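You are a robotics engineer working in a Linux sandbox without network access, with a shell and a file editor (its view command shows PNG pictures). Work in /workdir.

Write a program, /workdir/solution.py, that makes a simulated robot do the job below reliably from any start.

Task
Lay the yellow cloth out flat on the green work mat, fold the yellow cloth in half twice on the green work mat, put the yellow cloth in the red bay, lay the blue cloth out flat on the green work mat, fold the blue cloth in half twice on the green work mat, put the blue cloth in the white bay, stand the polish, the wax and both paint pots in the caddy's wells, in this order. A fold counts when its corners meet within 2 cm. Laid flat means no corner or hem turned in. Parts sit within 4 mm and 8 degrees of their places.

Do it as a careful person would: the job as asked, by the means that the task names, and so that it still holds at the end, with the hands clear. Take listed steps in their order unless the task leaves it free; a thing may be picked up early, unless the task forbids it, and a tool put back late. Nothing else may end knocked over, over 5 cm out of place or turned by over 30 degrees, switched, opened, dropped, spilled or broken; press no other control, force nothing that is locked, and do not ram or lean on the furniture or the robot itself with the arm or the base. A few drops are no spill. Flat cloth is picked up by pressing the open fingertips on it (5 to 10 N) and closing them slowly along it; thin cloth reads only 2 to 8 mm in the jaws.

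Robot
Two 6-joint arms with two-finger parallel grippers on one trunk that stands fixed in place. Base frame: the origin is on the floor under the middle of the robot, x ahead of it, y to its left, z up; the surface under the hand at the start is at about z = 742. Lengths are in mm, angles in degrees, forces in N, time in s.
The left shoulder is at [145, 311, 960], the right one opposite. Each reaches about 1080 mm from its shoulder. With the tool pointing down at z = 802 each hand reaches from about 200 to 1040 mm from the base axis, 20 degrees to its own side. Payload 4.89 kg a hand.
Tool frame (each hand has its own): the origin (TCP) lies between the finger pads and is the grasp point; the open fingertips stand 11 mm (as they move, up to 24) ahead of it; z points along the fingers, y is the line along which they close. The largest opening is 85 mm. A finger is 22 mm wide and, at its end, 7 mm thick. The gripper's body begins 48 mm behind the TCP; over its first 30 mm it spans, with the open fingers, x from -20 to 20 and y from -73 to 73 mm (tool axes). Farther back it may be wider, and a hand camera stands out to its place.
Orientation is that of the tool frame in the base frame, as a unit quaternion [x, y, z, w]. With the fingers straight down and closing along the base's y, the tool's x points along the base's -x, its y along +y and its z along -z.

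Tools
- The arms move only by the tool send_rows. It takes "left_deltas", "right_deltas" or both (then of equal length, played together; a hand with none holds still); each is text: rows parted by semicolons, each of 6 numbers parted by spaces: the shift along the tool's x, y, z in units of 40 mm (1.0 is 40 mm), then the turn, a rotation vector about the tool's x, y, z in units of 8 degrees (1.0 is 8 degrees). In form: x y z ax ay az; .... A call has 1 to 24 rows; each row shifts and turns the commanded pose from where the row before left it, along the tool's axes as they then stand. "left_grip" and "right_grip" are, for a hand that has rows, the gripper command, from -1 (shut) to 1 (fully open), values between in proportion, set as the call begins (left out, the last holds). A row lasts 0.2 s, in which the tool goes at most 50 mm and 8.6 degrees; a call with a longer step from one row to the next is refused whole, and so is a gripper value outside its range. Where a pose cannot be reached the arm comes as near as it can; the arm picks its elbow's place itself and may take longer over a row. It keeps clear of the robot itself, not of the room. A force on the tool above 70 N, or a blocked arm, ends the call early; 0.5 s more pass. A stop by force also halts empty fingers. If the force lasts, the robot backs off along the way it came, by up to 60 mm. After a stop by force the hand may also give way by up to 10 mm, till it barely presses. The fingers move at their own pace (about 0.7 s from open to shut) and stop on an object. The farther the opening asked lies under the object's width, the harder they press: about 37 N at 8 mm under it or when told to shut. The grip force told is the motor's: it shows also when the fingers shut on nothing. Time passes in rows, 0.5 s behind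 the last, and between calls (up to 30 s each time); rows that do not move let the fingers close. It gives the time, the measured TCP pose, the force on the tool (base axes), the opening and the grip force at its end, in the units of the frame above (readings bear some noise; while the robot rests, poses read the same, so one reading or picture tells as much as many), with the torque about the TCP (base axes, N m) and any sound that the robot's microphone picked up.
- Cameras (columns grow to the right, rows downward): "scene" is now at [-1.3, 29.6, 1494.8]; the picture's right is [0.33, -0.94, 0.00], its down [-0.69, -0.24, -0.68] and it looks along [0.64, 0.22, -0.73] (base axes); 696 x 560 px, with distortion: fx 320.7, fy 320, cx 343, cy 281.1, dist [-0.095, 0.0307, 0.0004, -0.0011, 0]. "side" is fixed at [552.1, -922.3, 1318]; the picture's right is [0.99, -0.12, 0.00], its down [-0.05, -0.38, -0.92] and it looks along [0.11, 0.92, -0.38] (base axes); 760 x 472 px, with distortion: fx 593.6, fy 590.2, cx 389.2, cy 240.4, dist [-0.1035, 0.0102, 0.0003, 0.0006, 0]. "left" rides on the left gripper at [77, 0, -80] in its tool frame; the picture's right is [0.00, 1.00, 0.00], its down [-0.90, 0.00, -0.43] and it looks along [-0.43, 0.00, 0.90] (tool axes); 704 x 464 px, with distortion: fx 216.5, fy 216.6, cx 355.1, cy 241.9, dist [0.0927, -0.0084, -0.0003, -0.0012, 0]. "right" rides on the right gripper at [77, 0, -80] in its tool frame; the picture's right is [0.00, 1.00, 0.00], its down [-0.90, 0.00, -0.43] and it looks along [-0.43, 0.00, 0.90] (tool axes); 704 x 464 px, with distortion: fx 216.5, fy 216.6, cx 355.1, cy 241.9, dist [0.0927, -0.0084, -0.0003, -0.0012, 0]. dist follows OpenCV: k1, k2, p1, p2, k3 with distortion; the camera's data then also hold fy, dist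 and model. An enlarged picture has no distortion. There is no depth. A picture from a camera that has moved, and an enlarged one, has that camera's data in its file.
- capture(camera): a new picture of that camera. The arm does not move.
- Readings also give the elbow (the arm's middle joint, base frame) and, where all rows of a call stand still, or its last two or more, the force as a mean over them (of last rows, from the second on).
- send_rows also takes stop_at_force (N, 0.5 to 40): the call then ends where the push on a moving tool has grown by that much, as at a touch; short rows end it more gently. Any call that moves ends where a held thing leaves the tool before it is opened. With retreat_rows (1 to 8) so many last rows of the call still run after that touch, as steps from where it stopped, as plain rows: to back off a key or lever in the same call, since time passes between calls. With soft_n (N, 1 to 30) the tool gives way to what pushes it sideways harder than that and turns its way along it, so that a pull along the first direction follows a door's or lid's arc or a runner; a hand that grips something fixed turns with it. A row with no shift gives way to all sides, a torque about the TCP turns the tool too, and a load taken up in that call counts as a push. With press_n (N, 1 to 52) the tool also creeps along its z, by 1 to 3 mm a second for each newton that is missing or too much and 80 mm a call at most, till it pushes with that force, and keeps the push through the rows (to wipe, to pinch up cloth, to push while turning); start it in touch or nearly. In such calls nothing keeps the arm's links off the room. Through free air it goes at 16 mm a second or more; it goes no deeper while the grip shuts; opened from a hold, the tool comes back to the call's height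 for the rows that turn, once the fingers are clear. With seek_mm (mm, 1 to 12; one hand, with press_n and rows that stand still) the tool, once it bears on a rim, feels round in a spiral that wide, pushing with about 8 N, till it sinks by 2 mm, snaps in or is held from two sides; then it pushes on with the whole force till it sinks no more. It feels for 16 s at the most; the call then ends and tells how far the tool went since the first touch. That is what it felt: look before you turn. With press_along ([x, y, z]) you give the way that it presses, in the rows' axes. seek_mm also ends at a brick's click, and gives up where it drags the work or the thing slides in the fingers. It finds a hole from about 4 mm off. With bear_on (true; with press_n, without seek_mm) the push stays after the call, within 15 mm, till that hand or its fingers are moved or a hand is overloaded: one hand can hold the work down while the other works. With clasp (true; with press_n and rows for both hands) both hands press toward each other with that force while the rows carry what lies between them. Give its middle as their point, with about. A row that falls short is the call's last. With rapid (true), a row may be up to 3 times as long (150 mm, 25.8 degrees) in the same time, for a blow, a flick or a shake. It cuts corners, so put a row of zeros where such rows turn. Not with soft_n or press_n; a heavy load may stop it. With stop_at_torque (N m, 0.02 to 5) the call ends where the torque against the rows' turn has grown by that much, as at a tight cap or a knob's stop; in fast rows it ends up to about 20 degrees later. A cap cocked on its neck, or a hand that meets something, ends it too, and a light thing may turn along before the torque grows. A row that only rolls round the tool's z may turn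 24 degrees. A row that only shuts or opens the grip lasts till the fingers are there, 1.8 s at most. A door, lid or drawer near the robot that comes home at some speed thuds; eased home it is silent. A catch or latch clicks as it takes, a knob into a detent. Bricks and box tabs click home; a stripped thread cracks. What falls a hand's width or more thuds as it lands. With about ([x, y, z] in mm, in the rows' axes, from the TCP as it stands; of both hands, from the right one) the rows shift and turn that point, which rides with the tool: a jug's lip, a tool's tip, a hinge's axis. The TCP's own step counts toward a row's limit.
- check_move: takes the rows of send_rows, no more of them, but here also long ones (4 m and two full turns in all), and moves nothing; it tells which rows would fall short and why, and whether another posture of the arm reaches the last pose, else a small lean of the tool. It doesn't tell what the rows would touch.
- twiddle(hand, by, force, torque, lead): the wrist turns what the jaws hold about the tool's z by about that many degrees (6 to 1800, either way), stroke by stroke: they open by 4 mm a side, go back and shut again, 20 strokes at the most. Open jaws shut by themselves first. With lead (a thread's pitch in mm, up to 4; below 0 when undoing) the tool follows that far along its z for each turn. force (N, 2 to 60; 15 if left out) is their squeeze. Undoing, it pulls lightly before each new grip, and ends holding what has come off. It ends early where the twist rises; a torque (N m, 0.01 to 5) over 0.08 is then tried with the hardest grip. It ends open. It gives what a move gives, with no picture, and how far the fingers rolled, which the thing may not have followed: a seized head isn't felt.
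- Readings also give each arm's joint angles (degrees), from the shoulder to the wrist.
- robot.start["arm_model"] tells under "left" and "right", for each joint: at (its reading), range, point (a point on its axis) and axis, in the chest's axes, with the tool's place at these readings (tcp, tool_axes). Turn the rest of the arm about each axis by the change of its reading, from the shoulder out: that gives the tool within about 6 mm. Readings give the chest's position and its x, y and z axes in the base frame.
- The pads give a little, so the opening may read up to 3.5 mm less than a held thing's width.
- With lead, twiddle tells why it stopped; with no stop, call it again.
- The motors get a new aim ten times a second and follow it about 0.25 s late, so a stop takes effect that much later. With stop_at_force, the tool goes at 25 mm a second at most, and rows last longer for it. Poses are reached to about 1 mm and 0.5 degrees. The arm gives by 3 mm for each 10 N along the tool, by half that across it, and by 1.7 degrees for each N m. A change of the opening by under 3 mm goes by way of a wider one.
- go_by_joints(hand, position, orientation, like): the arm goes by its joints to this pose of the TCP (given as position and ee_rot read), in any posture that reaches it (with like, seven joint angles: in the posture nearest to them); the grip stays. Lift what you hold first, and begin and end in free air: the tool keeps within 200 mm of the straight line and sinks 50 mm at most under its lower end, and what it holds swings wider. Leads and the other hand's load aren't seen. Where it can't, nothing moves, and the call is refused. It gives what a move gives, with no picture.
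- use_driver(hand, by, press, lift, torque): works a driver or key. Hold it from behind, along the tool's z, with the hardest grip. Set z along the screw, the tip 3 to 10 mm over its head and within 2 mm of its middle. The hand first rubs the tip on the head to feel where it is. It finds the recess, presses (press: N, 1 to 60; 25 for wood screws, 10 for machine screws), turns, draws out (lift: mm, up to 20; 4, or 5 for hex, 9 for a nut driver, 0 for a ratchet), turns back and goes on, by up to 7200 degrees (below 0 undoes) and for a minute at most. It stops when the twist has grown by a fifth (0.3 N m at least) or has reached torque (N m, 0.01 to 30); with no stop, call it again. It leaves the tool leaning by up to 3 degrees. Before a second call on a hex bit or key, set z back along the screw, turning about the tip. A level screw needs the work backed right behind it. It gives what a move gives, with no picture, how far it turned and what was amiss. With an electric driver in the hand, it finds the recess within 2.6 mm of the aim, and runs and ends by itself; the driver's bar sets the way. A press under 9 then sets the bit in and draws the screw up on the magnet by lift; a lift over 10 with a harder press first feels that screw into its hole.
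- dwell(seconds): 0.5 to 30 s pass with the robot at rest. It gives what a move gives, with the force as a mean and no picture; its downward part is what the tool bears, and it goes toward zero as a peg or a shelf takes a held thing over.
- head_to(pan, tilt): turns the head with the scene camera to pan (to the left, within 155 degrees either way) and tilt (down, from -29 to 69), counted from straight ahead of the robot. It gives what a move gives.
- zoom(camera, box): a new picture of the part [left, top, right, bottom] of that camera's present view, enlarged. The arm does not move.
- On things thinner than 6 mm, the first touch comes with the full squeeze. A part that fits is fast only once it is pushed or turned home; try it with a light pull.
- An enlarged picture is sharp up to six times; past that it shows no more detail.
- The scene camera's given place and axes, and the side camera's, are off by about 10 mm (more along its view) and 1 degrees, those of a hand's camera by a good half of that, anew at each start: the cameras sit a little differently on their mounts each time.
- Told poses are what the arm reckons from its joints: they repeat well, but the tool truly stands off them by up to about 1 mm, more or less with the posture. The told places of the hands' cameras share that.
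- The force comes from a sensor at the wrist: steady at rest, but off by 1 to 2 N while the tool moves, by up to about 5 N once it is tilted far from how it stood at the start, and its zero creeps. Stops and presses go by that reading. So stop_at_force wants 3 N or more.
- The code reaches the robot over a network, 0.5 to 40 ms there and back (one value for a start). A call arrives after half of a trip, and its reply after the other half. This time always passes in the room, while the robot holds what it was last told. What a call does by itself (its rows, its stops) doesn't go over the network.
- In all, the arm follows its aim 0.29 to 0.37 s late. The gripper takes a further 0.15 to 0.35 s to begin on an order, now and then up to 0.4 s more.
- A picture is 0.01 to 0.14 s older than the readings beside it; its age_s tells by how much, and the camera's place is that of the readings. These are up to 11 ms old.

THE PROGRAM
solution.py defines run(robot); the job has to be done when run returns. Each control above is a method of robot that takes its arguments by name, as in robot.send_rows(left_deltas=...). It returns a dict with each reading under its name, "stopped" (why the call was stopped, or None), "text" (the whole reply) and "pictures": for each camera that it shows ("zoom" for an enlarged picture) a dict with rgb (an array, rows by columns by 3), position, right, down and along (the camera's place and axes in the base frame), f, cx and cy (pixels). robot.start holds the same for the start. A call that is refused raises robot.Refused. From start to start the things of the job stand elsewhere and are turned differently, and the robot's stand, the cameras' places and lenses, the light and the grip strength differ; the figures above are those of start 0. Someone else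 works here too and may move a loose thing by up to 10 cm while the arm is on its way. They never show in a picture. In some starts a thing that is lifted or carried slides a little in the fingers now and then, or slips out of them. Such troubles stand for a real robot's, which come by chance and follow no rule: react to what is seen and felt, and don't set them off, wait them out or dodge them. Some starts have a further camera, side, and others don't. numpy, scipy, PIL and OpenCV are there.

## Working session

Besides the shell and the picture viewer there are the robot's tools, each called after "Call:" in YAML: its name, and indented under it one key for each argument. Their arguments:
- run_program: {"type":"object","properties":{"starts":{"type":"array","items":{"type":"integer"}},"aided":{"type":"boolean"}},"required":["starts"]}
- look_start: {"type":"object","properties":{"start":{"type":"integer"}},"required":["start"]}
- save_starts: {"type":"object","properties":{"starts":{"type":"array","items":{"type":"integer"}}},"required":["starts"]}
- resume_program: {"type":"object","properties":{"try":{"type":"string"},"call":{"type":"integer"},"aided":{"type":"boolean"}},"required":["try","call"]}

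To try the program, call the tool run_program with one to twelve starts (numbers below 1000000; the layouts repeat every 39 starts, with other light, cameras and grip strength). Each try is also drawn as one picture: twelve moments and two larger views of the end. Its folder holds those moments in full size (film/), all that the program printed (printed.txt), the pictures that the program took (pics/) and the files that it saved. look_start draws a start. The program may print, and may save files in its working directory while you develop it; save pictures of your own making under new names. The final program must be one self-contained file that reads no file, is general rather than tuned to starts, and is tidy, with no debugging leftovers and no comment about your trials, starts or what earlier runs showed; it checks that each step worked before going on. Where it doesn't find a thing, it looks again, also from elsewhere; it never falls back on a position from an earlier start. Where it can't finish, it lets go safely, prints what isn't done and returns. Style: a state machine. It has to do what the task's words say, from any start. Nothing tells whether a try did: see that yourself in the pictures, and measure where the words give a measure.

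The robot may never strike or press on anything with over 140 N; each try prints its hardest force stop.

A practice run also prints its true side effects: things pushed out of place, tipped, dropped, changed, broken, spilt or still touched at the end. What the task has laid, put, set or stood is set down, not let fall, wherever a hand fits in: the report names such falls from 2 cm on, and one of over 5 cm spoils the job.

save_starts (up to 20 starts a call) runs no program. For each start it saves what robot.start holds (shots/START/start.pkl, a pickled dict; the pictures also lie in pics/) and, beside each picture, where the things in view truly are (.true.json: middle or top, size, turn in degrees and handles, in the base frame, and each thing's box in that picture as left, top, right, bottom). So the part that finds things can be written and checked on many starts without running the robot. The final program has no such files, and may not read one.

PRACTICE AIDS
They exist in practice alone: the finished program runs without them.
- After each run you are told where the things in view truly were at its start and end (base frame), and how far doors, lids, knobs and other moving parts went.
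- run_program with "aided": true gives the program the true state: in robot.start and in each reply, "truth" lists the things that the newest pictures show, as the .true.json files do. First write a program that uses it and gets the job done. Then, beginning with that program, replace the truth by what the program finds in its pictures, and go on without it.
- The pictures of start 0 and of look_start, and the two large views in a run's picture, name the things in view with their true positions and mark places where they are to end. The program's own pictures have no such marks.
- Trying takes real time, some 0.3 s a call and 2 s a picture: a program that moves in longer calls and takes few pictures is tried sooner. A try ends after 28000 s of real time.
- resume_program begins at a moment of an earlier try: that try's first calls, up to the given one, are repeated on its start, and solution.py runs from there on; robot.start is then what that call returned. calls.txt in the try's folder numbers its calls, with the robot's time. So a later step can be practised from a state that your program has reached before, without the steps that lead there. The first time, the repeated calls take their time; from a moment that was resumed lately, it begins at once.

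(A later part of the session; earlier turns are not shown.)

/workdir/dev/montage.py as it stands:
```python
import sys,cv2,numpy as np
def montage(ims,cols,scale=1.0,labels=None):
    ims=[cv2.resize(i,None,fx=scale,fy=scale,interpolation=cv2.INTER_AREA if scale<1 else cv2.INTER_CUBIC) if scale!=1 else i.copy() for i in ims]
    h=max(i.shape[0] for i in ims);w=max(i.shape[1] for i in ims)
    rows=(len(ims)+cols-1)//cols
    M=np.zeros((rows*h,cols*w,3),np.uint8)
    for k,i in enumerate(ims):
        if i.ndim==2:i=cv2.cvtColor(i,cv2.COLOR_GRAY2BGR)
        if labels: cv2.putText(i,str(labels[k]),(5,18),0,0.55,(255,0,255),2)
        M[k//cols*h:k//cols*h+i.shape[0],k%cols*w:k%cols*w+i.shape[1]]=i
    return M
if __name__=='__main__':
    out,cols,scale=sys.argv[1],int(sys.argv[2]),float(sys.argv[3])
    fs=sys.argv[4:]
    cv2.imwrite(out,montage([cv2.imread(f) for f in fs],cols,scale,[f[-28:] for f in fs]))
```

View /tmp/m.png

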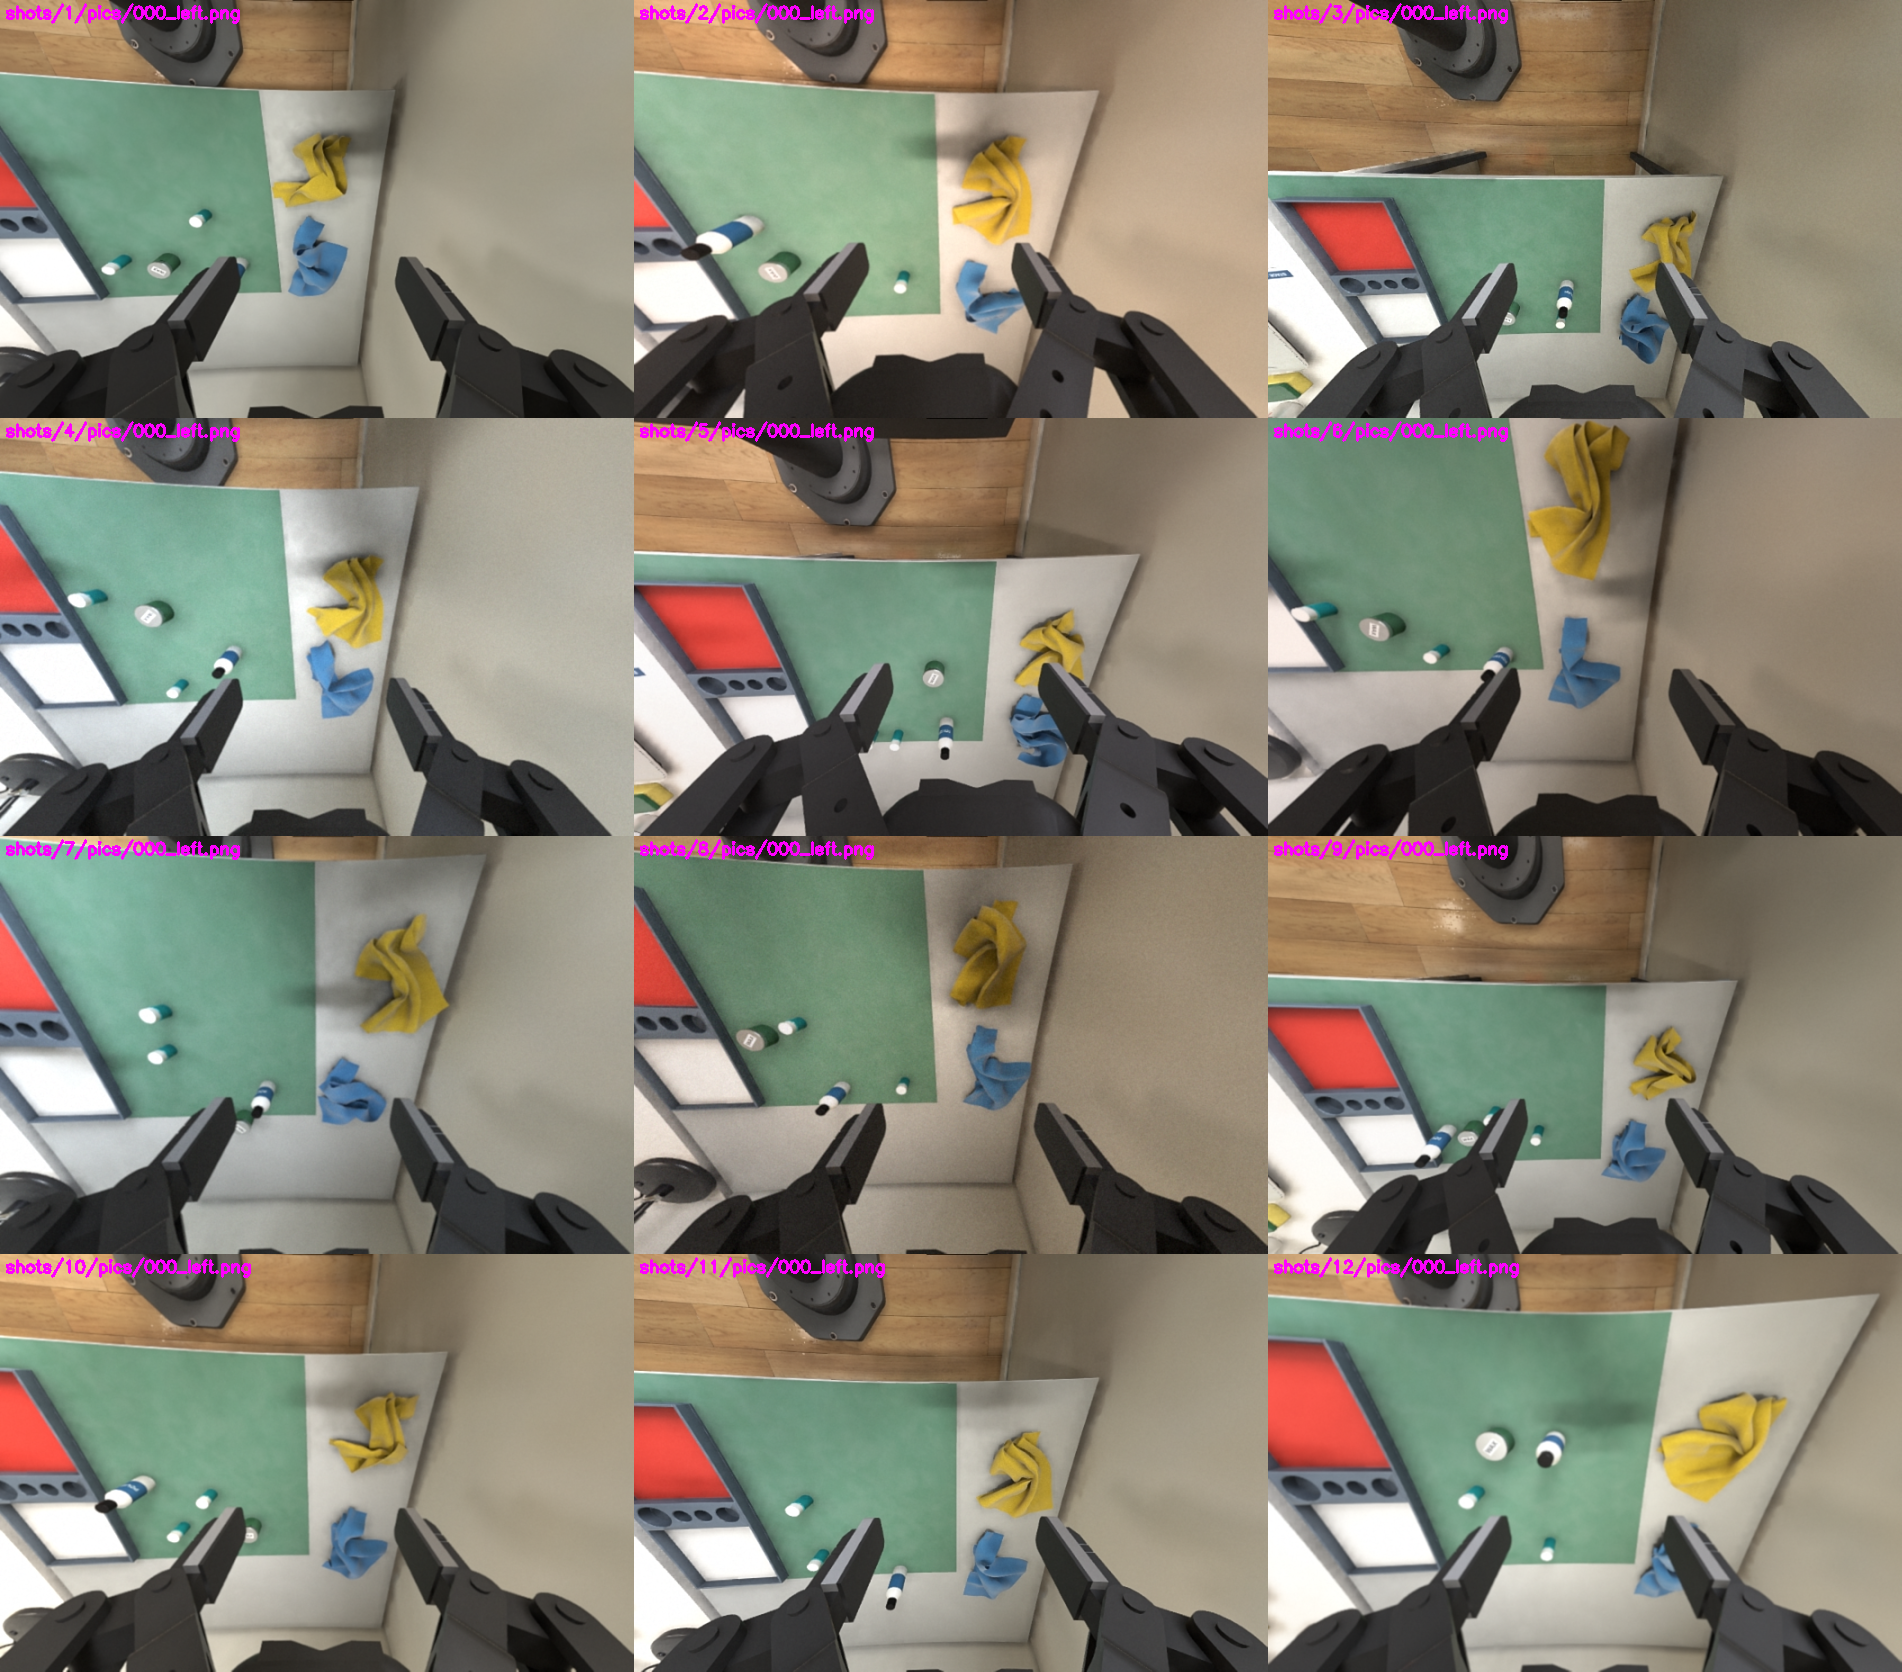

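```bash
cd /workdir; cat > dev/tab2.py <<'E'
import json,glob,pickle,sys,numpy as np
from scipy.spatial.transform import Rotation as R
np.set_printoptions(suppress=True,precision=2,linewidth=200)
for s in sorted(int(p.split('/')[-1]) for p in glob.glob('shots/*')):
    th=json.load(open(f'shots/{s}/pics/000_scene.true.json'))['things']
    d=pickle.load(open(f'shots/{s}/start.pkl','rb'))
    mat=[t for t in th if 'mat' in t['name']][0]; m=np.array(mat['top'])
    o=f"{s:2d} mat {m.astype(int)} {mat['yaw']:.0f} {'S' if 'side' in d['pictures'] else '-'} "
    for t in th:
        if t['name'] in('yellow cloth','blue cloth','polish bottle','wax tin','paint pot','polishing caddy'):
            c=np.array(t['centre'])-m
            o+=f"{t['name'][:2]}({c[0]:.0f},{c[1]:.0f}) "
    for h in('left','right'):
        Rm=R.from_quat(d[h+'_ee_rot']).as_matrix(); p=d['pictures'][h]
        a=Rm.T@p['along']
        o+=f"{(Rm.T@(p['position']-d[h+'_position'])).round().astype(int)} {np.degrees(np.arctan2(-a[0],a[2])):.0f} "
    print(o)
E
python3 dev/tab2.py; cat shots/*/pics/*.true.json | python3 -c "
import sys,re,collections
print(collections.Counter(re.findall(r'\"name\": \"([^\"]*)\"',sys.stdin.read())))"; cat shots/14/pics/000_scene.true.json | python3 -m json.tool --compact | grep -o '{"name":"desk.*'
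```

```text
 0 mat [690 195 742] -90 S ye(-71,429) bl(144,391) po(91,150) wa(4,13) pa(158,37) pa(9,222) po(13,-192) [ 77  -1 -81] 25 [ 77   1 -80] 25 
 1 mat [540 145 742] -90 S ye(-93,405) bl(108,391) po(129,219) wa(118,60) pa(-3,167) pa(110,-31) po(13,-192) [ 78   0 -80] 26 [ 79   0 -79] 25 
 2 mat [540 145 742] -90 S ye(-93,411) bl(167,402) po(-20,-13) wa(60,17) pa(104,234) pa(204,71) po(13,-192) [ 78   0 -80] 25 [ 76   0 -80] 25 
 3 mat [640 245 742] -90 S ye(-63,458) bl(172,406) po(48,221) wa(121,69) pa(143,204) pa(106,-13) po(13,-192) [ 76   0 -80] 25 [ 78   0 -80] 25 
 4 mat [540 195 742] -90 S ye(-54,444) bl(162,410) po(78,175) wa(-22,51) pa(-51,-47) pa(165,37) po(13,-192) [ 77  -1 -80] 26 [ 77   1 -80] 26 
 5 mat [540 245 742] -90 S ye(-53,433) bl(165,426) po(158,214) wa(-6,192) pa(193,89) pa(188,26) po(13,-192) [ 77  -1 -80] 25 [ 77   1 -80] 25 
 6 mat [540 145 742] -90 S ye(-95,403) bl(208,389) po(185,230) wa(113,28) pa(172,104) pa(85,-66) po(13,-192) [ 77   1 -80] 25 [ 78  -1 -80] 25 
 7 mat [490  95 742] -90 S ye(-84,446) bl(165,374) po(146,202) wa(230,140) pa(55,22) pa(-22,37) po(13,-192) [ 77   1 -80] 26 [ 77  -2 -80] 25 
 8 mat [490 295 742] -90 S ye(-115,416) bl(119,436) po(175,83) wa(39,-36) pa(13,38) pa(159,234) po(13,-192) [ 77   1 -81] 25 [ 78  -2 -80] 25 
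 9 mat [640  45 742] -90 S ye(-63,433) bl(195,386) po(111,-63) wa(105,1) pa(54,58) pa(116,152) po(13,-192) [ 77  -1 -80] 26 [ 76   1 -80] 26 
10 mat [590 195 742] -90 S ye(-103,449) bl(178,412) po(9,-22) wa(124,174) pa(36,100) pa(124,21) po(13,-192) [ 78   0 -80] 26 [ 76   0 -80] 25 
11 mat [590 195 742] -90 S ye(-61,430) bl(194,393) po(215,165) wa(108,87) pa(-5,1) pa(145,-6) po(13,-192) [ 78   0 -80] 25 [ 76   0 -80] 25 
12 mat [490 295 742] -90 S ye(-65,416) bl(204,384) po(-63,148) wa(-65,60) pa(159,122) pa(32,0) po(13,-192) [ 78   0 -80] 26 [ 76   0 -80] 26 
13 mat [590 195 742] -90 S ye(-79,458) bl(150,399) po(37,200) wa(188,-50) pa(148,123) pa(196,199) po(13,-192) [ 78  -1 -80] 26 [ 76   1 -80] 26 
14 mat [490 295 742] -90 S ye(-103,397) bl(142,393) po(125,92) wa(203,43) pa(61,27) pa(111,162) po(13,-192) [ 77   1 -80] 26 [ 77  -1 -80] 26 
15 mat [540 145 742] -90 S ye(-91,408) bl(121,404) po(162,68) wa(206,187) pa(68,253) pa(46,105) po(13,-192) [ 77   1 -80] 25 [ 77  -1 -81] 25 
16 mat [490  95 742] -90 S ye(-63,427) bl(162,382) po(72,74) wa(140,104) pa(103,232) pa(-5,-29) po(13,-192) [ 78   0 -80] 26 [ 76   0 -80] 26 
17 mat [490 195 742] -90 S ye(-67,423) bl(137,412) po(69,232) wa(134,-44) pa(142,163) pa(-13,104) po(13,-192) [ 76   1 -81] 25 [ 78  -1 -80] 25 
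18 mat [490 295 742] -90 S ye(-69,447) bl(158,389) po(151,161) wa(190,34) pa(96,167) pa(-57,-34) po(13,-192) [ 78   0 -80] 26 [ 76   0 -80] 26 
19 mat [590 195 742] -90 S ye(-78,466) bl(168,384) po(162,141) wa(159,-29) pa(117,36) pa(78,-42) po(13,-192) [ 78  -1 -80] 25 [ 77   1 -80] 25 
20 mat [590 195 742] -90 S ye(-42,416) bl(164,398) po(77,130) wa(-4,-30) pa(172,216) pa(57,217) po(13,-192) [ 77   2 -80] 26 [ 77  -1 -80] 26 
21 mat [690 195 742] -90 S ye(-92,441) bl(124,394) po(124,184) wa(36,79) pa(102,50) pa(17,264) po(13,-192) [ 77   1 -80] 25 [ 77  -1 -80] 25 
22 mat [640 195 742] -90 S ye(-52,442) bl(175,396) po(186,168) wa(148,-13) pa(57,-28) pa(81,74) po(13,-192) [ 77   1 -80] 26 [ 77  -1 -80] 25 
23 mat [490  95 742] -90 S ye(-66,472) bl(170,389) po(79,190) wa(171,33) pa(94,77) pa(-11,45) po(13,-192) [ 76   1 -81] 25 [ 78  -1 -80] 25 
24 mat [490  95 742] -90 S ye(-49,424) bl(167,392) po(-25,93) wa(7,260) pa(131,159) pa(-28,-31) po(13,-192) [ 76  -1 -80] 26 [ 77   1 -80] 26 
25 mat [490  95 742] -90 S ye(-58,427) bl(195,434) po(128,32) wa(10,73) pa(-5,208) pa(10,-38) po(13,-192) [ 76  -1 -80] 25 [ 78   1 -80] 25 
26 mat [490 295 742] -90 S ye(-60,440) bl(166,388) po(44,233) wa(162,50) pa(38,-22) pa(88,167) po(13,-192) [ 77   0 -78] 25 [ 76  -1 -80] 25 
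27 mat [490 195 742] -90 S ye(-96,404) bl(124,412) po(158,40) wa(22,83) pa(137,232) pa(119,107) po(13,-192) [ 76   1 -80] 25 [ 78  -1 -80] 25 
28 mat [490 195 742] -90 S ye(-53,455) bl(208,392) po(103,197) wa(121,78) pa(188,116) pa(120,-2) po(13,-192) [ 76  -1 -80] 25 [ 78   1 -80] 26 
29 mat [490 295 742] -90 S ye(-91,415) bl(163,381) po(162,110) wa(19,128) pa(187,-60) pa(111,66) po(13,-192) [ 77  -1 -80] 26 [ 77   1 -80] 25 
30 mat [490 295 742] -90 S ye(-94,409) bl(130,378) po(191,85) wa(133,278) pa(-22,-43) pa(181,-46) po(13,-192) [ 77   1 -80] 26 [ 78   0 -80] 26 
31 mat [540 195 742] -90 S ye(-85,415) bl(172,406) po(152,249) wa(91,149) pa(58,241) pa(190,298) po(13,-192) [ 80   0 -80] 26 [ 72  -1 -73] 26 
32 mat [490 295 742] -90 S ye(-74,416) bl(162,381) po(141,202) wa(147,-20) pa(-26,177) pa(115,86) po(13,-192) [ 76   0 -80] 26 [ 78   1 -80] 26 
33 mat [640 245 742] -90 S ye(-115,429) bl(182,404) po(11,99) wa(174,-47) pa(-10,-22) pa(107,5) po(13,-192) [ 78   0 -80] 25 [ 76   0 -80] 25 
34 mat [540 245 742] -90 S ye(-56,419) bl(159,393) po(136,216) wa(139,151) pa(106,58) pa(80,107) po(13,-192) [ 76   0 -80] 26 [ 78   0 -80] 26 
35 mat [540 145 742] -90 S ye(-70,444) bl(134,382) po(10,153) wa(62,21) pa(32,84) pa(141,4) po(13,-192) [ 76   0 -80] 25 [ 78   0 -80] 25 
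36 mat [540 145 742] -90 S ye(-86,423) bl(174,397) po(66,71) wa(188,-61) pa(39,127) pa(103,194) po(13,-192) [ 77   1 -80] 25 [ 77  -1 -80] 25 
37 mat [740 145 742] -90 S ye(-101,449) bl(183,417) po(130,-53) wa(-7,101) pa(197,140) pa(-44,268) po(13,-192) [ 77  -1 -80] 25 [ 76   1 -80] 26 
38 mat [540 145 742] -90 S ye(-77,438) bl(118,423) po(175,68) wa(89,211) pa(215,186) pa(188,256) po(13,-192) [ 77   1 -80] 25 [ 76  -1 -79] 26 
Counter({'paint pot': 312, 'yellow cloth': 156, 'green work mat': 156, 'red bay': 156, 'blue cloth': 156, 'white bay': 156, 'polish bottle': 156, 'wax tin': 156, 'polishing caddy': 156, 'instruction sheet': 120, 'desk lamp': 20, 'parts scale': 16, 'parts scale tare button': 16})
{"name":"desk lamp","centre":[846.0,-125.0,978.0],"size":[170.0,374.0,456.0],"yaw":-78.0,"tilt":0,"foot_top_z":[750.0,1206.0],"box":[527,95,696,241]},{"name":"parts scale tare button","centre":[579.0,-305.0,769.0],"handles":[[579.0,-305.0,771.0]],"moves":"slides","axis":[0.0,0.0,-1.0],"now":-0.0,"shut_open":[0.0,2.0],"box":[613,339,622,346]}]}
```

```bash
cd /workdir; cat > dev/lib0.py <<'E'
import time, os, json, pickle
import numpy as np, cv2
from scipy.spatial.transform import Rotation as Rot
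np.set_printoptions(suppress=True,precision=1,linewidth=200)
DOWN=np.diag([-1.,1.,-1.])
def rz(d): return Rot.from_euler('z',d,degrees=True).as_matrix()
def ry(d): return Rot.from_euler('y',d,degrees=True).as_matrix()
def rx(d): return Rot.from_euler('x',d,degrees=True).as_matrix()
def ori(yaw=0,pitch=0,roll=0):
    # pitch>0: fingers point forward (along yaw direction)
    return rz(yaw)@ry(-pitch)@rx(roll)@DOWN
class Bot:
    def __init__(s,robot):
        s.r=robot; s.last=dict(robot.start); s.n=0; s.truth=robot.start.get('truth')
    def upd(s,rep):
        s.last.update(rep)
        if rep.get('truth'): s.truth=rep['truth']
        return rep
    def pos(s,h): return np.array(s.last[h+'_position'],float)
    def rot(s,h): return Rot.from_quat(s.last[h+'_ee_rot']).as_matrix()
    def rows(s,h,wps,step=45,turn=8):
        p,R=s.pos(h),s.rot(h); out=[]
        for wp in wps:
            q=p if wp[0] is None else np.array(wp[0],float); Q=R if wp[1] is None else wp[1]
            st=wp[2] if len(wp)>2 else step
            rv=Rot.from_matrix(R.T@Q).as_rotvec()
            n=max(1,int(np.ceil(np.linalg.norm(q-p)/st)),int(np.ceil(np.degrees(np.linalg.norm(rv))/turn)))
            d=(q-p)/n
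            for i in range(n):
                out.append(np.r_[R.T@d/40,np.degrees(rv)/n/8]); R=R@Rot.from_rotvec(rv/n).as_matrix()
            p=q
        return out
    def send(s,h,rows,grip=None,**kw):
        for i in range(0,len(rows),24):
            a={h+'_deltas':'; '.join(' '.join(f'{v:.4f}' for v in r) for r in rows[i:i+24])}
            if grip is not None: a[h+'_grip']=float(np.clip(grip/42.5-1,-1,1))
            rep=s.upd(s.r.send_rows(**a,**kw))
            if rep['stopped']:
                print('  stopped:',rep['stopped']); break
        return rep
    def move(s,h,wps,grip=None,step=45,turn=8,**kw): return s.send(h,s.rows(h,wps,step,turn),grip,**kw)
    def grip(s,h,w,n=1,**kw): return s.send(h,[np.zeros(6)]*n,w,**kw)
    def st(s,h,tag=''):
        L=s.last; print(tag,'t',L['time_s'],h,s.pos(h),'F',L[h+'_wrist_force'],'w',L[h+'_width'],'gf',L[h+'_grip_force'])
    def save(s,pic,name):
        s.n+=1
        pic=dict(pic); pic['truth']=s.truth
        pic['poses']={h:(s.pos(h),s.rot(h),s.last[h+'_width']) for h in('left','right')}
        pickle.dump(pic,open(f'p{s.n:03d}_{name}.pkl','wb'))
        return pic
    def cap(s,c,name=''): return s.save(s.upd(s.r.capture(camera=c))['pictures'][c],c+name)
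    def zoom(s,c,box,name=''): return s.save(s.upd(s.r.zoom(camera=c,box=[int(b) for b in box]))['pictures']['zoom'],'z'+c+name)
    def thing(s,n):
        T=s.truth['things'] if isinstance(s.truth,dict) else s.truth
        return [t for t in T if t['name']==n][0]
E
cat > dev/e1.py <<'E'
def run(robot):
    b=Bot(robot); print(os.getcwd(), os.listdir('.'))
    print(type(b.truth), b.truth)
    y=b.thing('yellow cloth'); c=np.array(y['centre']); m=np.array(b.thing('green work mat')['top'])
    t=time.time()
    rep=b.move('left',[([c[0]+30,c[1]-20,900],ori(0,-20))])
    print('move',time.time()-t, rep.keys(), rep['pictures'].keys()); print(rep['text'])
    t=time.time(); p=b.cap('left'); print('cap',time.time()-t, b.last['text'])
    t=time.time(); p=b.zoom('left',[220,90,490,360]); print('zoom',time.time()-t,{k:(v if k!='rgb' else v.shape) for k,v in p.items() if k!='truth'})
    t=time.time(); p=b.zoom('left',[300,180,417,257]); print('zoom',time.time()-t,{k:(v if k!='rgb' else v.shape) for k,v in p.items() if k!='truth'})
    b.move('right',[([m[0]+40,m[1]-192,860],ori(0,-20))])
    b.cap('right'); b.zoom('right',[220,150,490,330])
    b.move('left',[([m[0]-100,m[1]+150,900],ori(0,0))]); b.st('left')
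    b.move('left',[([m[0]-100,m[1]+150,780],ori(0,0))]); b.st('left')
    for w in (85,60,40,25,12,0):
        t=time.time()
        b.move('left',[([m[0]-100,m[1]+150,775],ori(0,0))],grip=w); b.grip('left',w); b.st('left','above')
        b.cap('left',f'_w{w}')
        rep=b.move('left',[([m[0]-100,m[1]+150,745],ori(0,0))],step=2,stop_at_force=4); b.st('left','touch')
        if w==85: print(rep['text'])
        b.grip('left',None,2); b.st('left','still')
        b.move('left',[([m[0]-100,m[1]+150,775],ori(0,0))]); b.st('left','up')
        print(time.time()-t)
E
cat dev/lib0.py dev/e1.py > solution.py
```

```text
(no output)
```

Call:
run_program:
  starts: [6]
  aided: true

```text
start 6: the program ran to its end; ended at 47 s after 45 calls; force stops 0; side effects: none; picture: runs/003_start6/film.png
truly, at the start (base frame, mm): yellow cloth middle [445.0, 548.0, 756.0], its own corners [[378.0, 620.0, 741.0], [410.0, 542.0, 741.0], [470.0, 459.0, 741.0], [565.0, 569.0, 742.0]], 29% lying open; green work mat top [540.0, 145.0, 742.0], turned -90.0 degrees; red bay top [439.0, -47.0, 746.0], turned -90.0 degrees; blue cloth middle [748.0, 534.0, 754.0], its own corners [[639.0, 558.0, 741.0], [714.0, 497.0, 753.0], [859.0, 456.0, 741.0], [760.0, 634.0, 741.0]], 35% lying open; white bay top [667.0, -47.0, 746.0], turned -90.0 degrees; polish bottle middle [725.0, 375.0, 786.0], turned -119.0 degrees; wax tin middle [653.0, 173.0, 760.0], turned -26.0 degrees; paint pot middle [712.0, 249.0, 762.0], turned 156.0 degrees; paint pot middle [625.0, 79.0, 762.0], turned 110.0 degrees; polishing caddy middle [553.0, -47.0, 752.0], turned -90.0 degrees
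truly, at the end (base frame, mm): yellow cloth middle [445.0, 548.0, 756.0], its own corners [[378.0, 620.0, 741.0], [410.0, 542.0, 741.0], [470.0, 459.0, 741.0], [565.0, 569.0, 742.0]], 29% lying open; green work mat top [540.0, 145.0, 742.0], turned -90.0 degrees; red bay top [439.0, -47.0, 746.0], turned -90.0 degrees; blue cloth middle [748.0, 534.0, 754.0], its own corners [[639.0, 558.0, 741.0], [714.0, 497.0, 753.0], [859.0, 456.0, 741.0], [760.0, 634.0, 741.0]], 35% lying open; white bay top [667.0, -47.0, 746.0], turned -90.0 degrees; polish bottle middle [725.0, 375.0, 786.0], turned -119.0 degrees; wax tin middle [653.0, 173.0, 760.0], turned -26.0 degrees; paint pot middle [712.0, 249.0, 762.0], turned 156.0 degrees; paint pot middle [625.0, 79.0, 762.0], turned 110.0 degrees; polishing caddy middle [553.0, -47.0, 752.0], turned -90.0 degrees; instruction sheet middle [435.0, -300.0, 750.0], its own corners [[323.0, -237.0, 750.0], [338.0, -385.0, 750.0], [547.0, -363.0, 750.0], [532.0, -215.0, 750.0]], 100% lying open; parts scale middle [715.0, -400.0, 759.0], turned -90.0 degrees; parts scale tare button middle [629.0, -455.0, 769.0], slid to -0.0 (shut 0.0, open 2.0); desk lamp middle [896.0, -275.0, 978.0], turned -78.0 degrees
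truly, parts that move: parts scale tare button slides from 0 (shut) to 2 (open) mm: -0 at the start, -0 to -0 on the way, -0 at the end
eft [440.5 294.9 753. ] F [-0.1, -0.6, 0.6] w 85.2 gf 0.0
up t 13.9 left [438.9 295.1 774.6] F [0.2, 0.6, -0.5] w 85.2 gf 0.1
6.94555139541626
above t 16.5 left [440.6 294.5 774.9] F [-0.2, 0.1, -0.3] w 60.4 gf 0.1
  stopped: stopped in row 9 (left hand): the force on the tool changed by as much as was asked; the commanded pose now lies on the row's line, as far along as the tool got
touch t 18.9 left [440.5 295.4 761.2] F [-0.1, -0.2, 0.3] w 60.4 gf 0.0
still t 20.1 left [440.5 295.3 761.2] F [0.1, 0.0, 0.3] w 60.4 gf 0.0
up t 21.0 left [439.8 295.2 774.6] F [0.1, 0.4, -0.1] w 60.4 gf 0.1
6.038994312286377
above t 23.5 left [439.9 294.9 775.8] F [0.2, 0.3, 0.1] w 40.4 gf 0.1
  stopped: stopped in row 8 (left hand): the force on the tool changed by as much as was asked; the commanded pose now lies on the row's line, as far along as the tool got
touch t 25.7 left [439.8 294.8 764.6] F [0.1, 0.5, 0.6] w 40.4 gf 0.1
still t 26.8 left [439.7 294.8 764.6] F [0.3, 0.2, -0.1] w 40.4 gf 0.3
up t 27.7 left [440.1 295.  774.9] F [-0.1, 0.2, -0.4] w 40.4 gf 0.1
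6.165576219558716
above t 30.3 left [439.9 295.  774.9] F [0.4, 0.3, 0.0] w 25.2 gf 0.1
  stopped: stopped in row 7 (left hand): the force on the tool changed by as much as was asked; the commanded pose now lies on the row's line, as far along as the tool got
touch t 32.3 left [440.2 294.8 765.9] F [-0.1, -0.1, 0.7] w 25.2 gf 0.1
still t 33.4 left [440.1 294.8 765.9] F [-0.2, 0.1, -0.1] w 25.2 gf 0.1
up t 34.3 left [440.1 294.9 774.7] F [-0.1, 0.1, -0.6] w 25.2 gf 0.0
6.1504151821136475
above t 36.8 left [440.2 294.7 775.5] F [0.0, 0.5, -0.2] w 12.4 gf 0.0
  stopped: stopped in row 7 (left hand): the force on the tool changed by as much as was asked; the commanded pose now lies on the row's line, as far along as the tool got
touch t 38.8 left [440.  294.6 766.3] F [0.6, 0.4, 0.4] w 12.4 gf 0.0
still t 40.0 left [439.9 294.6 766.4] F [-0.1, -0.1, 0.1] w 12.4 gf 0.0
up t 40.9 left [440.3 296.2 775.1] F [-0.1, 0.4, -0.2] w 12.4 gf 0.0
6.090090751647949
above t 43.4 left [439.7 294.6 775.3] F [0.0, 0.2, -0.3] w 0.0 gf 15.8
  stopped: stopped in row 7 (left hand): the force on the tool changed by as much as was asked; the commanded pose now lies on the row's line, as far along as the tool got
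touch t 45.4 left [439.9 294.6 766.1] F [0.1, 0.1, 0.4] w 0.0 gf 16.0
still t 46.5 left [439.9 294.6 766.1] F [0.0, 0.3, 0.2] w 0.0 gf 15.8
up t 47.4 left [439.4 294.4 775.1] F [0.1, 0.2, -0.3] w 0.0 gf 15.4
7.691787242889404
```

```bash
cd /workdir; ls runs runs/003_start6 runs/003_start6/*/; cut -c1-900 runs/003_start6/printed.txt | head -90; head -20 runs/003_start6/calls.txt | cut -c1-200
```

```text
runs:
003_start6

runs/003_start6:
calls.txt
film
film.png
p001_left.pkl
p002_zleft.pkl
p003_zleft.pkl
p004_right.pkl
p005_zright.pkl
p006_left_w85.pkl
p007_left_w60.pkl
p008_left_w40.pkl
p009_left_w25.pkl
p010_left_w12.pkl
p011_left_w0.pkl
pics
printed.txt
solution.py

runs/003_start6/film/:
00_0s.png
01_5s.png
02_5s.png
03_12s.png
04_19s.png
05_26s.png
06_26s.png
07_32s.png
08_39s.png
09_45s.png
10_45s.png
11_47s.png

runs/003_start6/pics/:
000_left.json
000_left.png
000_right.json
000_right.png
000_scene.json
000_scene.png
000_side.json
000_side.png
002_left.json
002_left.png
003_zoom.json
003_zoom.png
004_zoom.json
004_zoom.png
006_right.json
006_right.png
007_zoom.json
007_zoom.png
013_left.json
013_left.png
020_left.json
020_left.png
027_left.json
027_left.png
034_left.json
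034_left.png
041_left.json
041_left.png
048_left.json
048_left.png
/workdir/runs/003_start6 ['.link', 'solution.py', 'printed.txt', 'pics']
<class 'list'> [{'name': 'yellow cloth', 'centre': [445.0, 548.0, 756.0], 'corners': [[565.0, 569.0, 742.0], [378.0, 620.0, 741.0], [380.0, 521.0, 755.0], [495.0, 463.0, 746.0]], 'top_z': 790.0, 'own_corners': [[378.0, 620.0, 741.0], [410.0, 542.0, 741.0], [470.0, 459.0, 741.0], [565.0, 569.0, 742.0]], 'lies_open': 0.29}, {'name': 'green work mat', 'top': [540.0, 145.0, 742.0], 'size': [610.0, 446.0], 'yaw': -90.0}, {'name': 'red bay', 'top': [439.0, -47.0, 746.0], 'size': [166.0, 166.0], 'yaw': -90.0}, {'name': 'blue cloth', 'centre': [748.0, 534.0, 754.0], 'corners': [[854.0, 570.0, 752.0], [760.0, 634.0, 741.0], [637.0, 512.0, 748.0], [859.0, 456.0, 741.0]], 'top_z': 782.0, 'own_corners': [[639.0, 558.0, 741.0], [714.0, 497.0, 753.0], [859.0, 456.0, 741.0], [760.0, 634.0, 741.0]], 'lies_open': 0.35}, {'name': 'white bay', 'top': [667.0, -47.0, 746.0], 'size': [166.0, 166.0], 'yaw': -9
move 1.1644318103790283 dict_keys(['stopped', 'text', 'time_s', 'left_position', 'left_ee_rot', 'left_wrist_force', 'left_moment', 'left_width', 'left_grip_force', 'left_joint angles', 'left_elbow', 'right_position', 'right_ee_rot', 'right_wrist_force', 'right_moment', 'right_width', 'right_grip_force', 'right_joint angles', 'right_elbow', "left joints allow a turn about the tool's z of", 'chest position', 'chest axes', 'head pan, tilt', 'truth', 'pictures']) dict_keys([])
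time_s: 1.6
left_position: [474.9, 528.0, 900.0]
left_ee_rot: [0.0, 0.985, -0.002, -0.171]
left_wrist_force: [-0.3, -0.2, -1.7]
left_moment: [0.02, 0.03, -0.01]
left_width: 85.2
left_grip_force: 0.1
left_joint angles: [-27.6, 9.7, 0.0, 114.6, 106.5, 98.8, -26.3]
left_elbow: [126.0, 447.0, 1379.1]
right_position: [556.3, 71.0, 1048.0]
right_ee_rot: [0.0, 1.0, 0.0, 0.001]
right_wrist_force: [-0.1, -0.5, 0.0]
right_moment: [0.06, -0.03, 0.0]
right_width: 85.2
right_grip_force: 0.1
right_joint angles: [33.6, 27.4, 0.0, 69.6, 97.0, 90.0, 33.6]
right_elbow: [219.0, -306.2, 1337.0]
left joints allow a turn about the tool's z of: [140.0, -200.0]
chest position: [-0.1, 0.0, 960.1]
chest axes: [[1.0, 0.0, 0.0], [0.0, 1.0, 0.0], [0.0, 0.0, 1.0]]
head pan, tilt: [23.9, 53.7]
cap 0.7996995449066162 taken
zoom 0.658416748046875 {'position': array([ 429.9,  529.1, 1001.2]), 'right': array([-0.,  1., -0.]), 'down': array([1. , 0. , 0.1]), 'along': array([ 0.1, -0. , -1. ]), 'f': 382.2, 'cx': 351.7, 'cy': 257.3, 'age_s': 0.076, 'rgb': (461, 704, 3), 'poses': {'left': (array([474.9, 528. , 900. ]), array([[-0.9, -0. , -0.3],
       [ 0. ,  1. , -0. ],
       [ 0.3, -0. , -0.9]]), 85.2), 'right': (array([ 556.3,   71. , 1048. ]), array([[-1.,  0.,  0.],
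       [ 0.,  1.,  0.],
       [-0.,  0., -1.]]), 85.2)}}
zoom 0.6419825553894043 {'position': array([ 429.8,  529. , 1001.2]), 'right': array([-0.,  1., -0.]), 'down': array([1. , 0. , 0.1]), 'along': array([ 0.1, -0. , -1. ]), 'f': 1303.4, 'cx': 331.5, 'cy': 369.8, 'age_s': 0.083, 'rgb': (461, 704, 3), 'poses': {'left': (array([474.9, 528. , 900. ]), array([[-0.9, -0. , -0.3],
       [ 0. ,  1. , -0. ],
       [ 0.3, -0. , -0.9]]), 85.2), 'right': (array([ 556.3,   71. , 1048. ]), array([[-1.,  0.,  0.],
       [ 0.,  1.,  0.],
       [-0.,  0., -1.]]), 85.2)}}
 t 5.5 left [438.4 294.9 900.7] F [-0.2, 0.2, -0.2] w 85.2 gf 0.0
 t 6.8 left [441.3 295.3 780. ] F [-0.1, 0.5, -0.2] w 85.2 gf 0.1
above t 8.6 left [440.1 294.9 774.7] F [0.0, 0.3, -0.1] w 85.2 gf 0.0
  stopped: stopped in row 14 (left hand): the force on the tool changed by as much as was asked; the commanded pose now lies on the row's line, as far along as the tool got
touch t 11.9 left [440.4 294.9 753. ] F [-0.4, -0.2, 0.4] w 85.2 gf 0.0
time_s: 11.9
left_position: [440.4, 294.9, 753.0]
left_ee_rot: [0.0, 1.0, 0.0, 0.001]
left_wrist_force: [-0.4, -0.2, 0.4]
left_moment: [0.01, -0.07, 0.01]
left_width: 85.2
left_grip_force: 0.0
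left_joint angles: [-1.4, 19.1, 0.0, 140.3, 159.5, 90.0, -1.3]
left_elbow: [199.0, 416.0, 1361.8]
right_position: [579.6, -47.3, 860.3]
right_ee_rot: [-0.002, 0.985, 0.001, -0.173]
right_wrist_force: [-0.1, -0.7, -1.2]
right_moment: [0.13, 0.04, 0.0]
right_width: 85.2
right_grip_force: 0.0
right_joint angles: [20.8, 36.5, 0.0, 81.1, 99.0, 83.0, 19.5]
right_elbow: [294.1, -324.2, 1302.0]
left joints allow a turn about the tool's z of: [170.0, -170.0]
chest position: [-0.1, 0.0, 960.1]
chest axes: [[1.0, 0.0, 0.0], [0.0, 1.0, 0.0], [0.0, 0.0, 1.0]]
head pan, tilt: [23.9, 53.7]
stopped in row 14 (left hand): the force on the tool changed by as much as was asked; the commanded pose now lies on the row's line, as far along as the tool got
still t 13.0 left [440.5 294.9 753. ] F [-0.1, -0.6, 0.6] w 85.2 gf 0.0
up t 13.9 left [438.9 295.1 774.6] F [0.2, 0.6, -0.5] w 85.2 gf 0.1
6.94555139541626
above t 16.5 left [440.6 294.5 774.9] F [-0.2, 0.1, -0.3] w 60.4 gf 0.1
  stopped: stopped in row 9 (left hand): the force on the tool changed by as much as was asked; the commanded pose now lies on the row's line, as far along as the tool got
touch t 18.9 left [440.5 295.4 761.2] F [-0.1, -0.2, 0.3] w 60.4 gf 0.0
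still t 20.1 left [440.5 295.3 761.2] F [0.1, 0.0, 0.3] w 60.4 gf 0.0
up t 21.0 left [439.8 295.2 774.6] F [0.1, 0.4, -0.1] w 60.4 gf 0.1
6.038994312286377
above t 23.5 left [439.9 294.9 775.8] F [0.2, 0.3, 0.1] w 40.4 gf 0.1
  stopped: stopped in row 8 (left hand): the force on the tool changed by as much as was asked; the commanded pose now lies on the row's line, as far along as the tool got
touch t 25.7 left [439.8 294.8 764.6] F [0.1, 0.5, 0.6] w 40.4 gf 0.1
still t 26.8 left [439.7 294.8 764.6] F [0.3, 0.2, -0.1] w 40.4 gf 0.3
up t 27.7 left [440.1 295.  774.9] F [-0.1, 0.2, -0.4] w 40.4 gf 0.1
6.165576219558716
above t 30.3 left [439.9 295.  774.9] F [0.4, 0.3, 0.0] w 25.2 gf 0.1
  stopped: stopped in row 7 (left hand): the force on the tool changed by as much as was asked; the commanded pose now lies on the row's line, as far along as the tool got
touch t 32.3 left [440.2 294.8 765.9] F [-0.1, -0.1, 0.7] w 25.2 gf 0.1
still t 33.4 left [440.1 294.8 765.9] F [-0.2, 0.1, -0.1] w 25.2 gf 0.1
up t 34.3 left [440.1 294.9 774.7] F [-0.1, 0.1, -0.6] w 25.2 gf 0.0
6.1504151821136475
above t 36.8 left [440.2 294.7 775.5] F [0.0, 0.5, -0.2] w 12.4 gf 0.0
  stopped: stopped in row 7 (left hand): the force on the tool changed by as much as was asked; the commanded pose now lies on the row's line, as far along as the tool got
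touch t 38.8 left [440.  294.6 766.3] F [0.6, 0.4, 0.4] w 12.4 gf 0.0
still t 40.0 left [439.9 294.6 766.4] F [-0.1, -0.1, 0.1] w 12.4 gf 0.0
up t 40.9 left [440.3 296.2 775.1] F [-0.1, 0.4, -0.2] w 12.4 gf 0.0
6.090090751647949
above t 43.4 left [439.7 294.6 775.3] F [0.0, 0.2, -0.3] w 0.0 gf 15.8
1 1.6 s send_rows
2 1.6 s capture
3 1.7 s zoom
4 1.7 s zoom
5 3.5 s send_rows
6 3.5 s capture
7 3.5 s zoom
8 5.5 s send_rows
9 6.8 s send_rows
10 7.7 s send_rows
11 8.6 s send_rows
12 8.6 s capture
13 11.9 s send_rows
14 13.0 s send_rows
15 13.9 s send_rows
16 15.5 s send_rows
17 16.5 s send_rows
18 16.5 s capture
19 18.9 s send_rows
20 20.1 s send_rows
```

View /workdir/runs/003_start6/film.png

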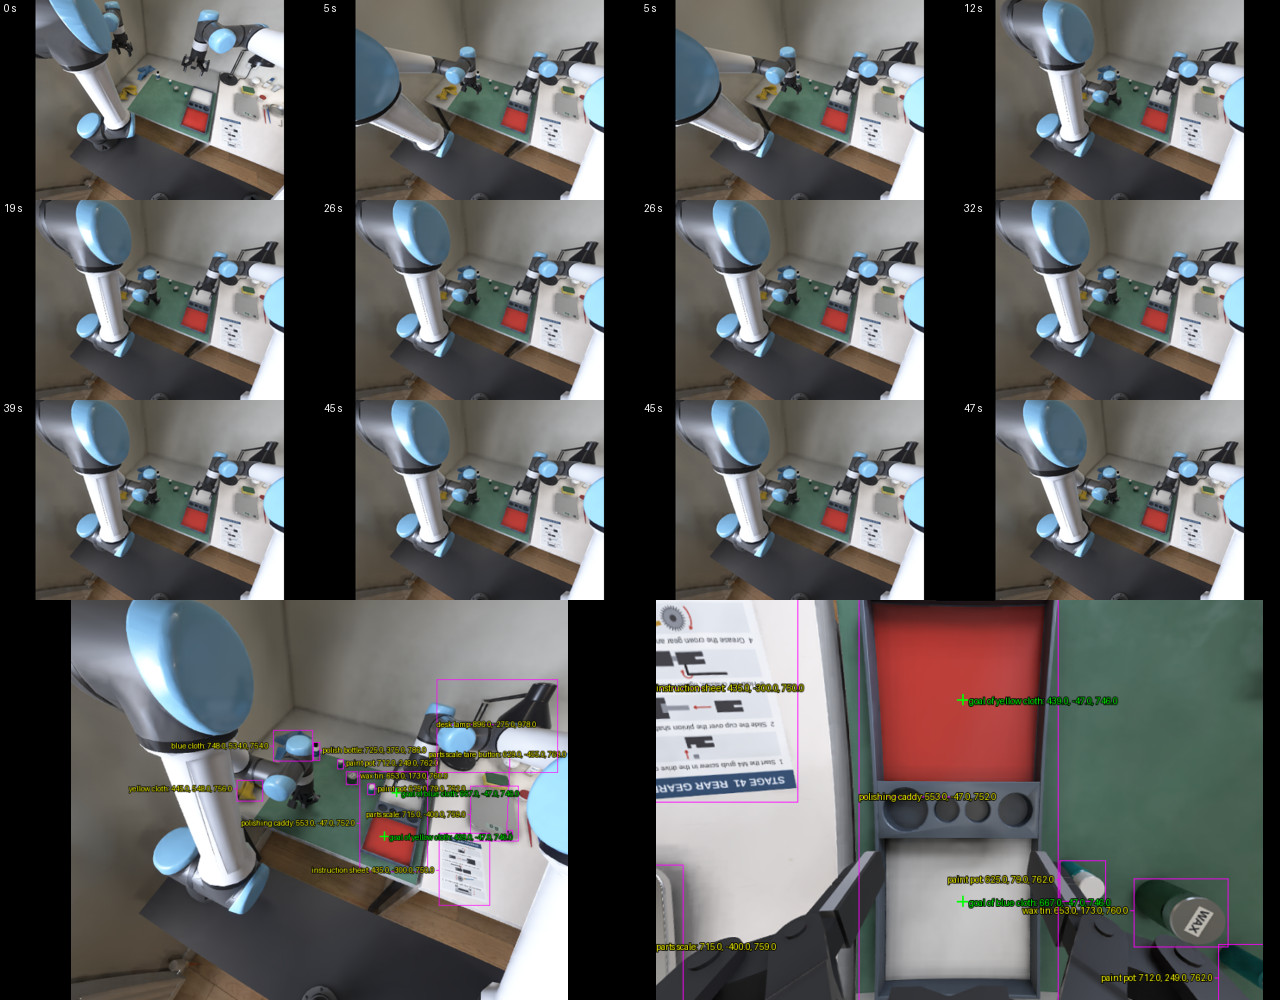

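```bash
cd /workdir/runs/003_start6/pics; python3 /workdir/dev/montage.py /tmp/m.png 2 1 002_left.png 003_zoom.png 004_zoom.png 007_zoom.png 013_left.png 048_left.png; cat 003_zoom.json
```

```text
{"position": [429.9, 529.1, 1001.2], "right": [-0.0016, 1.0, -0.0028], "down": [0.995, 0.0019, 0.0992], "along": [0.0992, -0.0026, -0.995], "f": 382.2, "cx": 351.7, "cy": 257.3, "age_s": 0.076}
```

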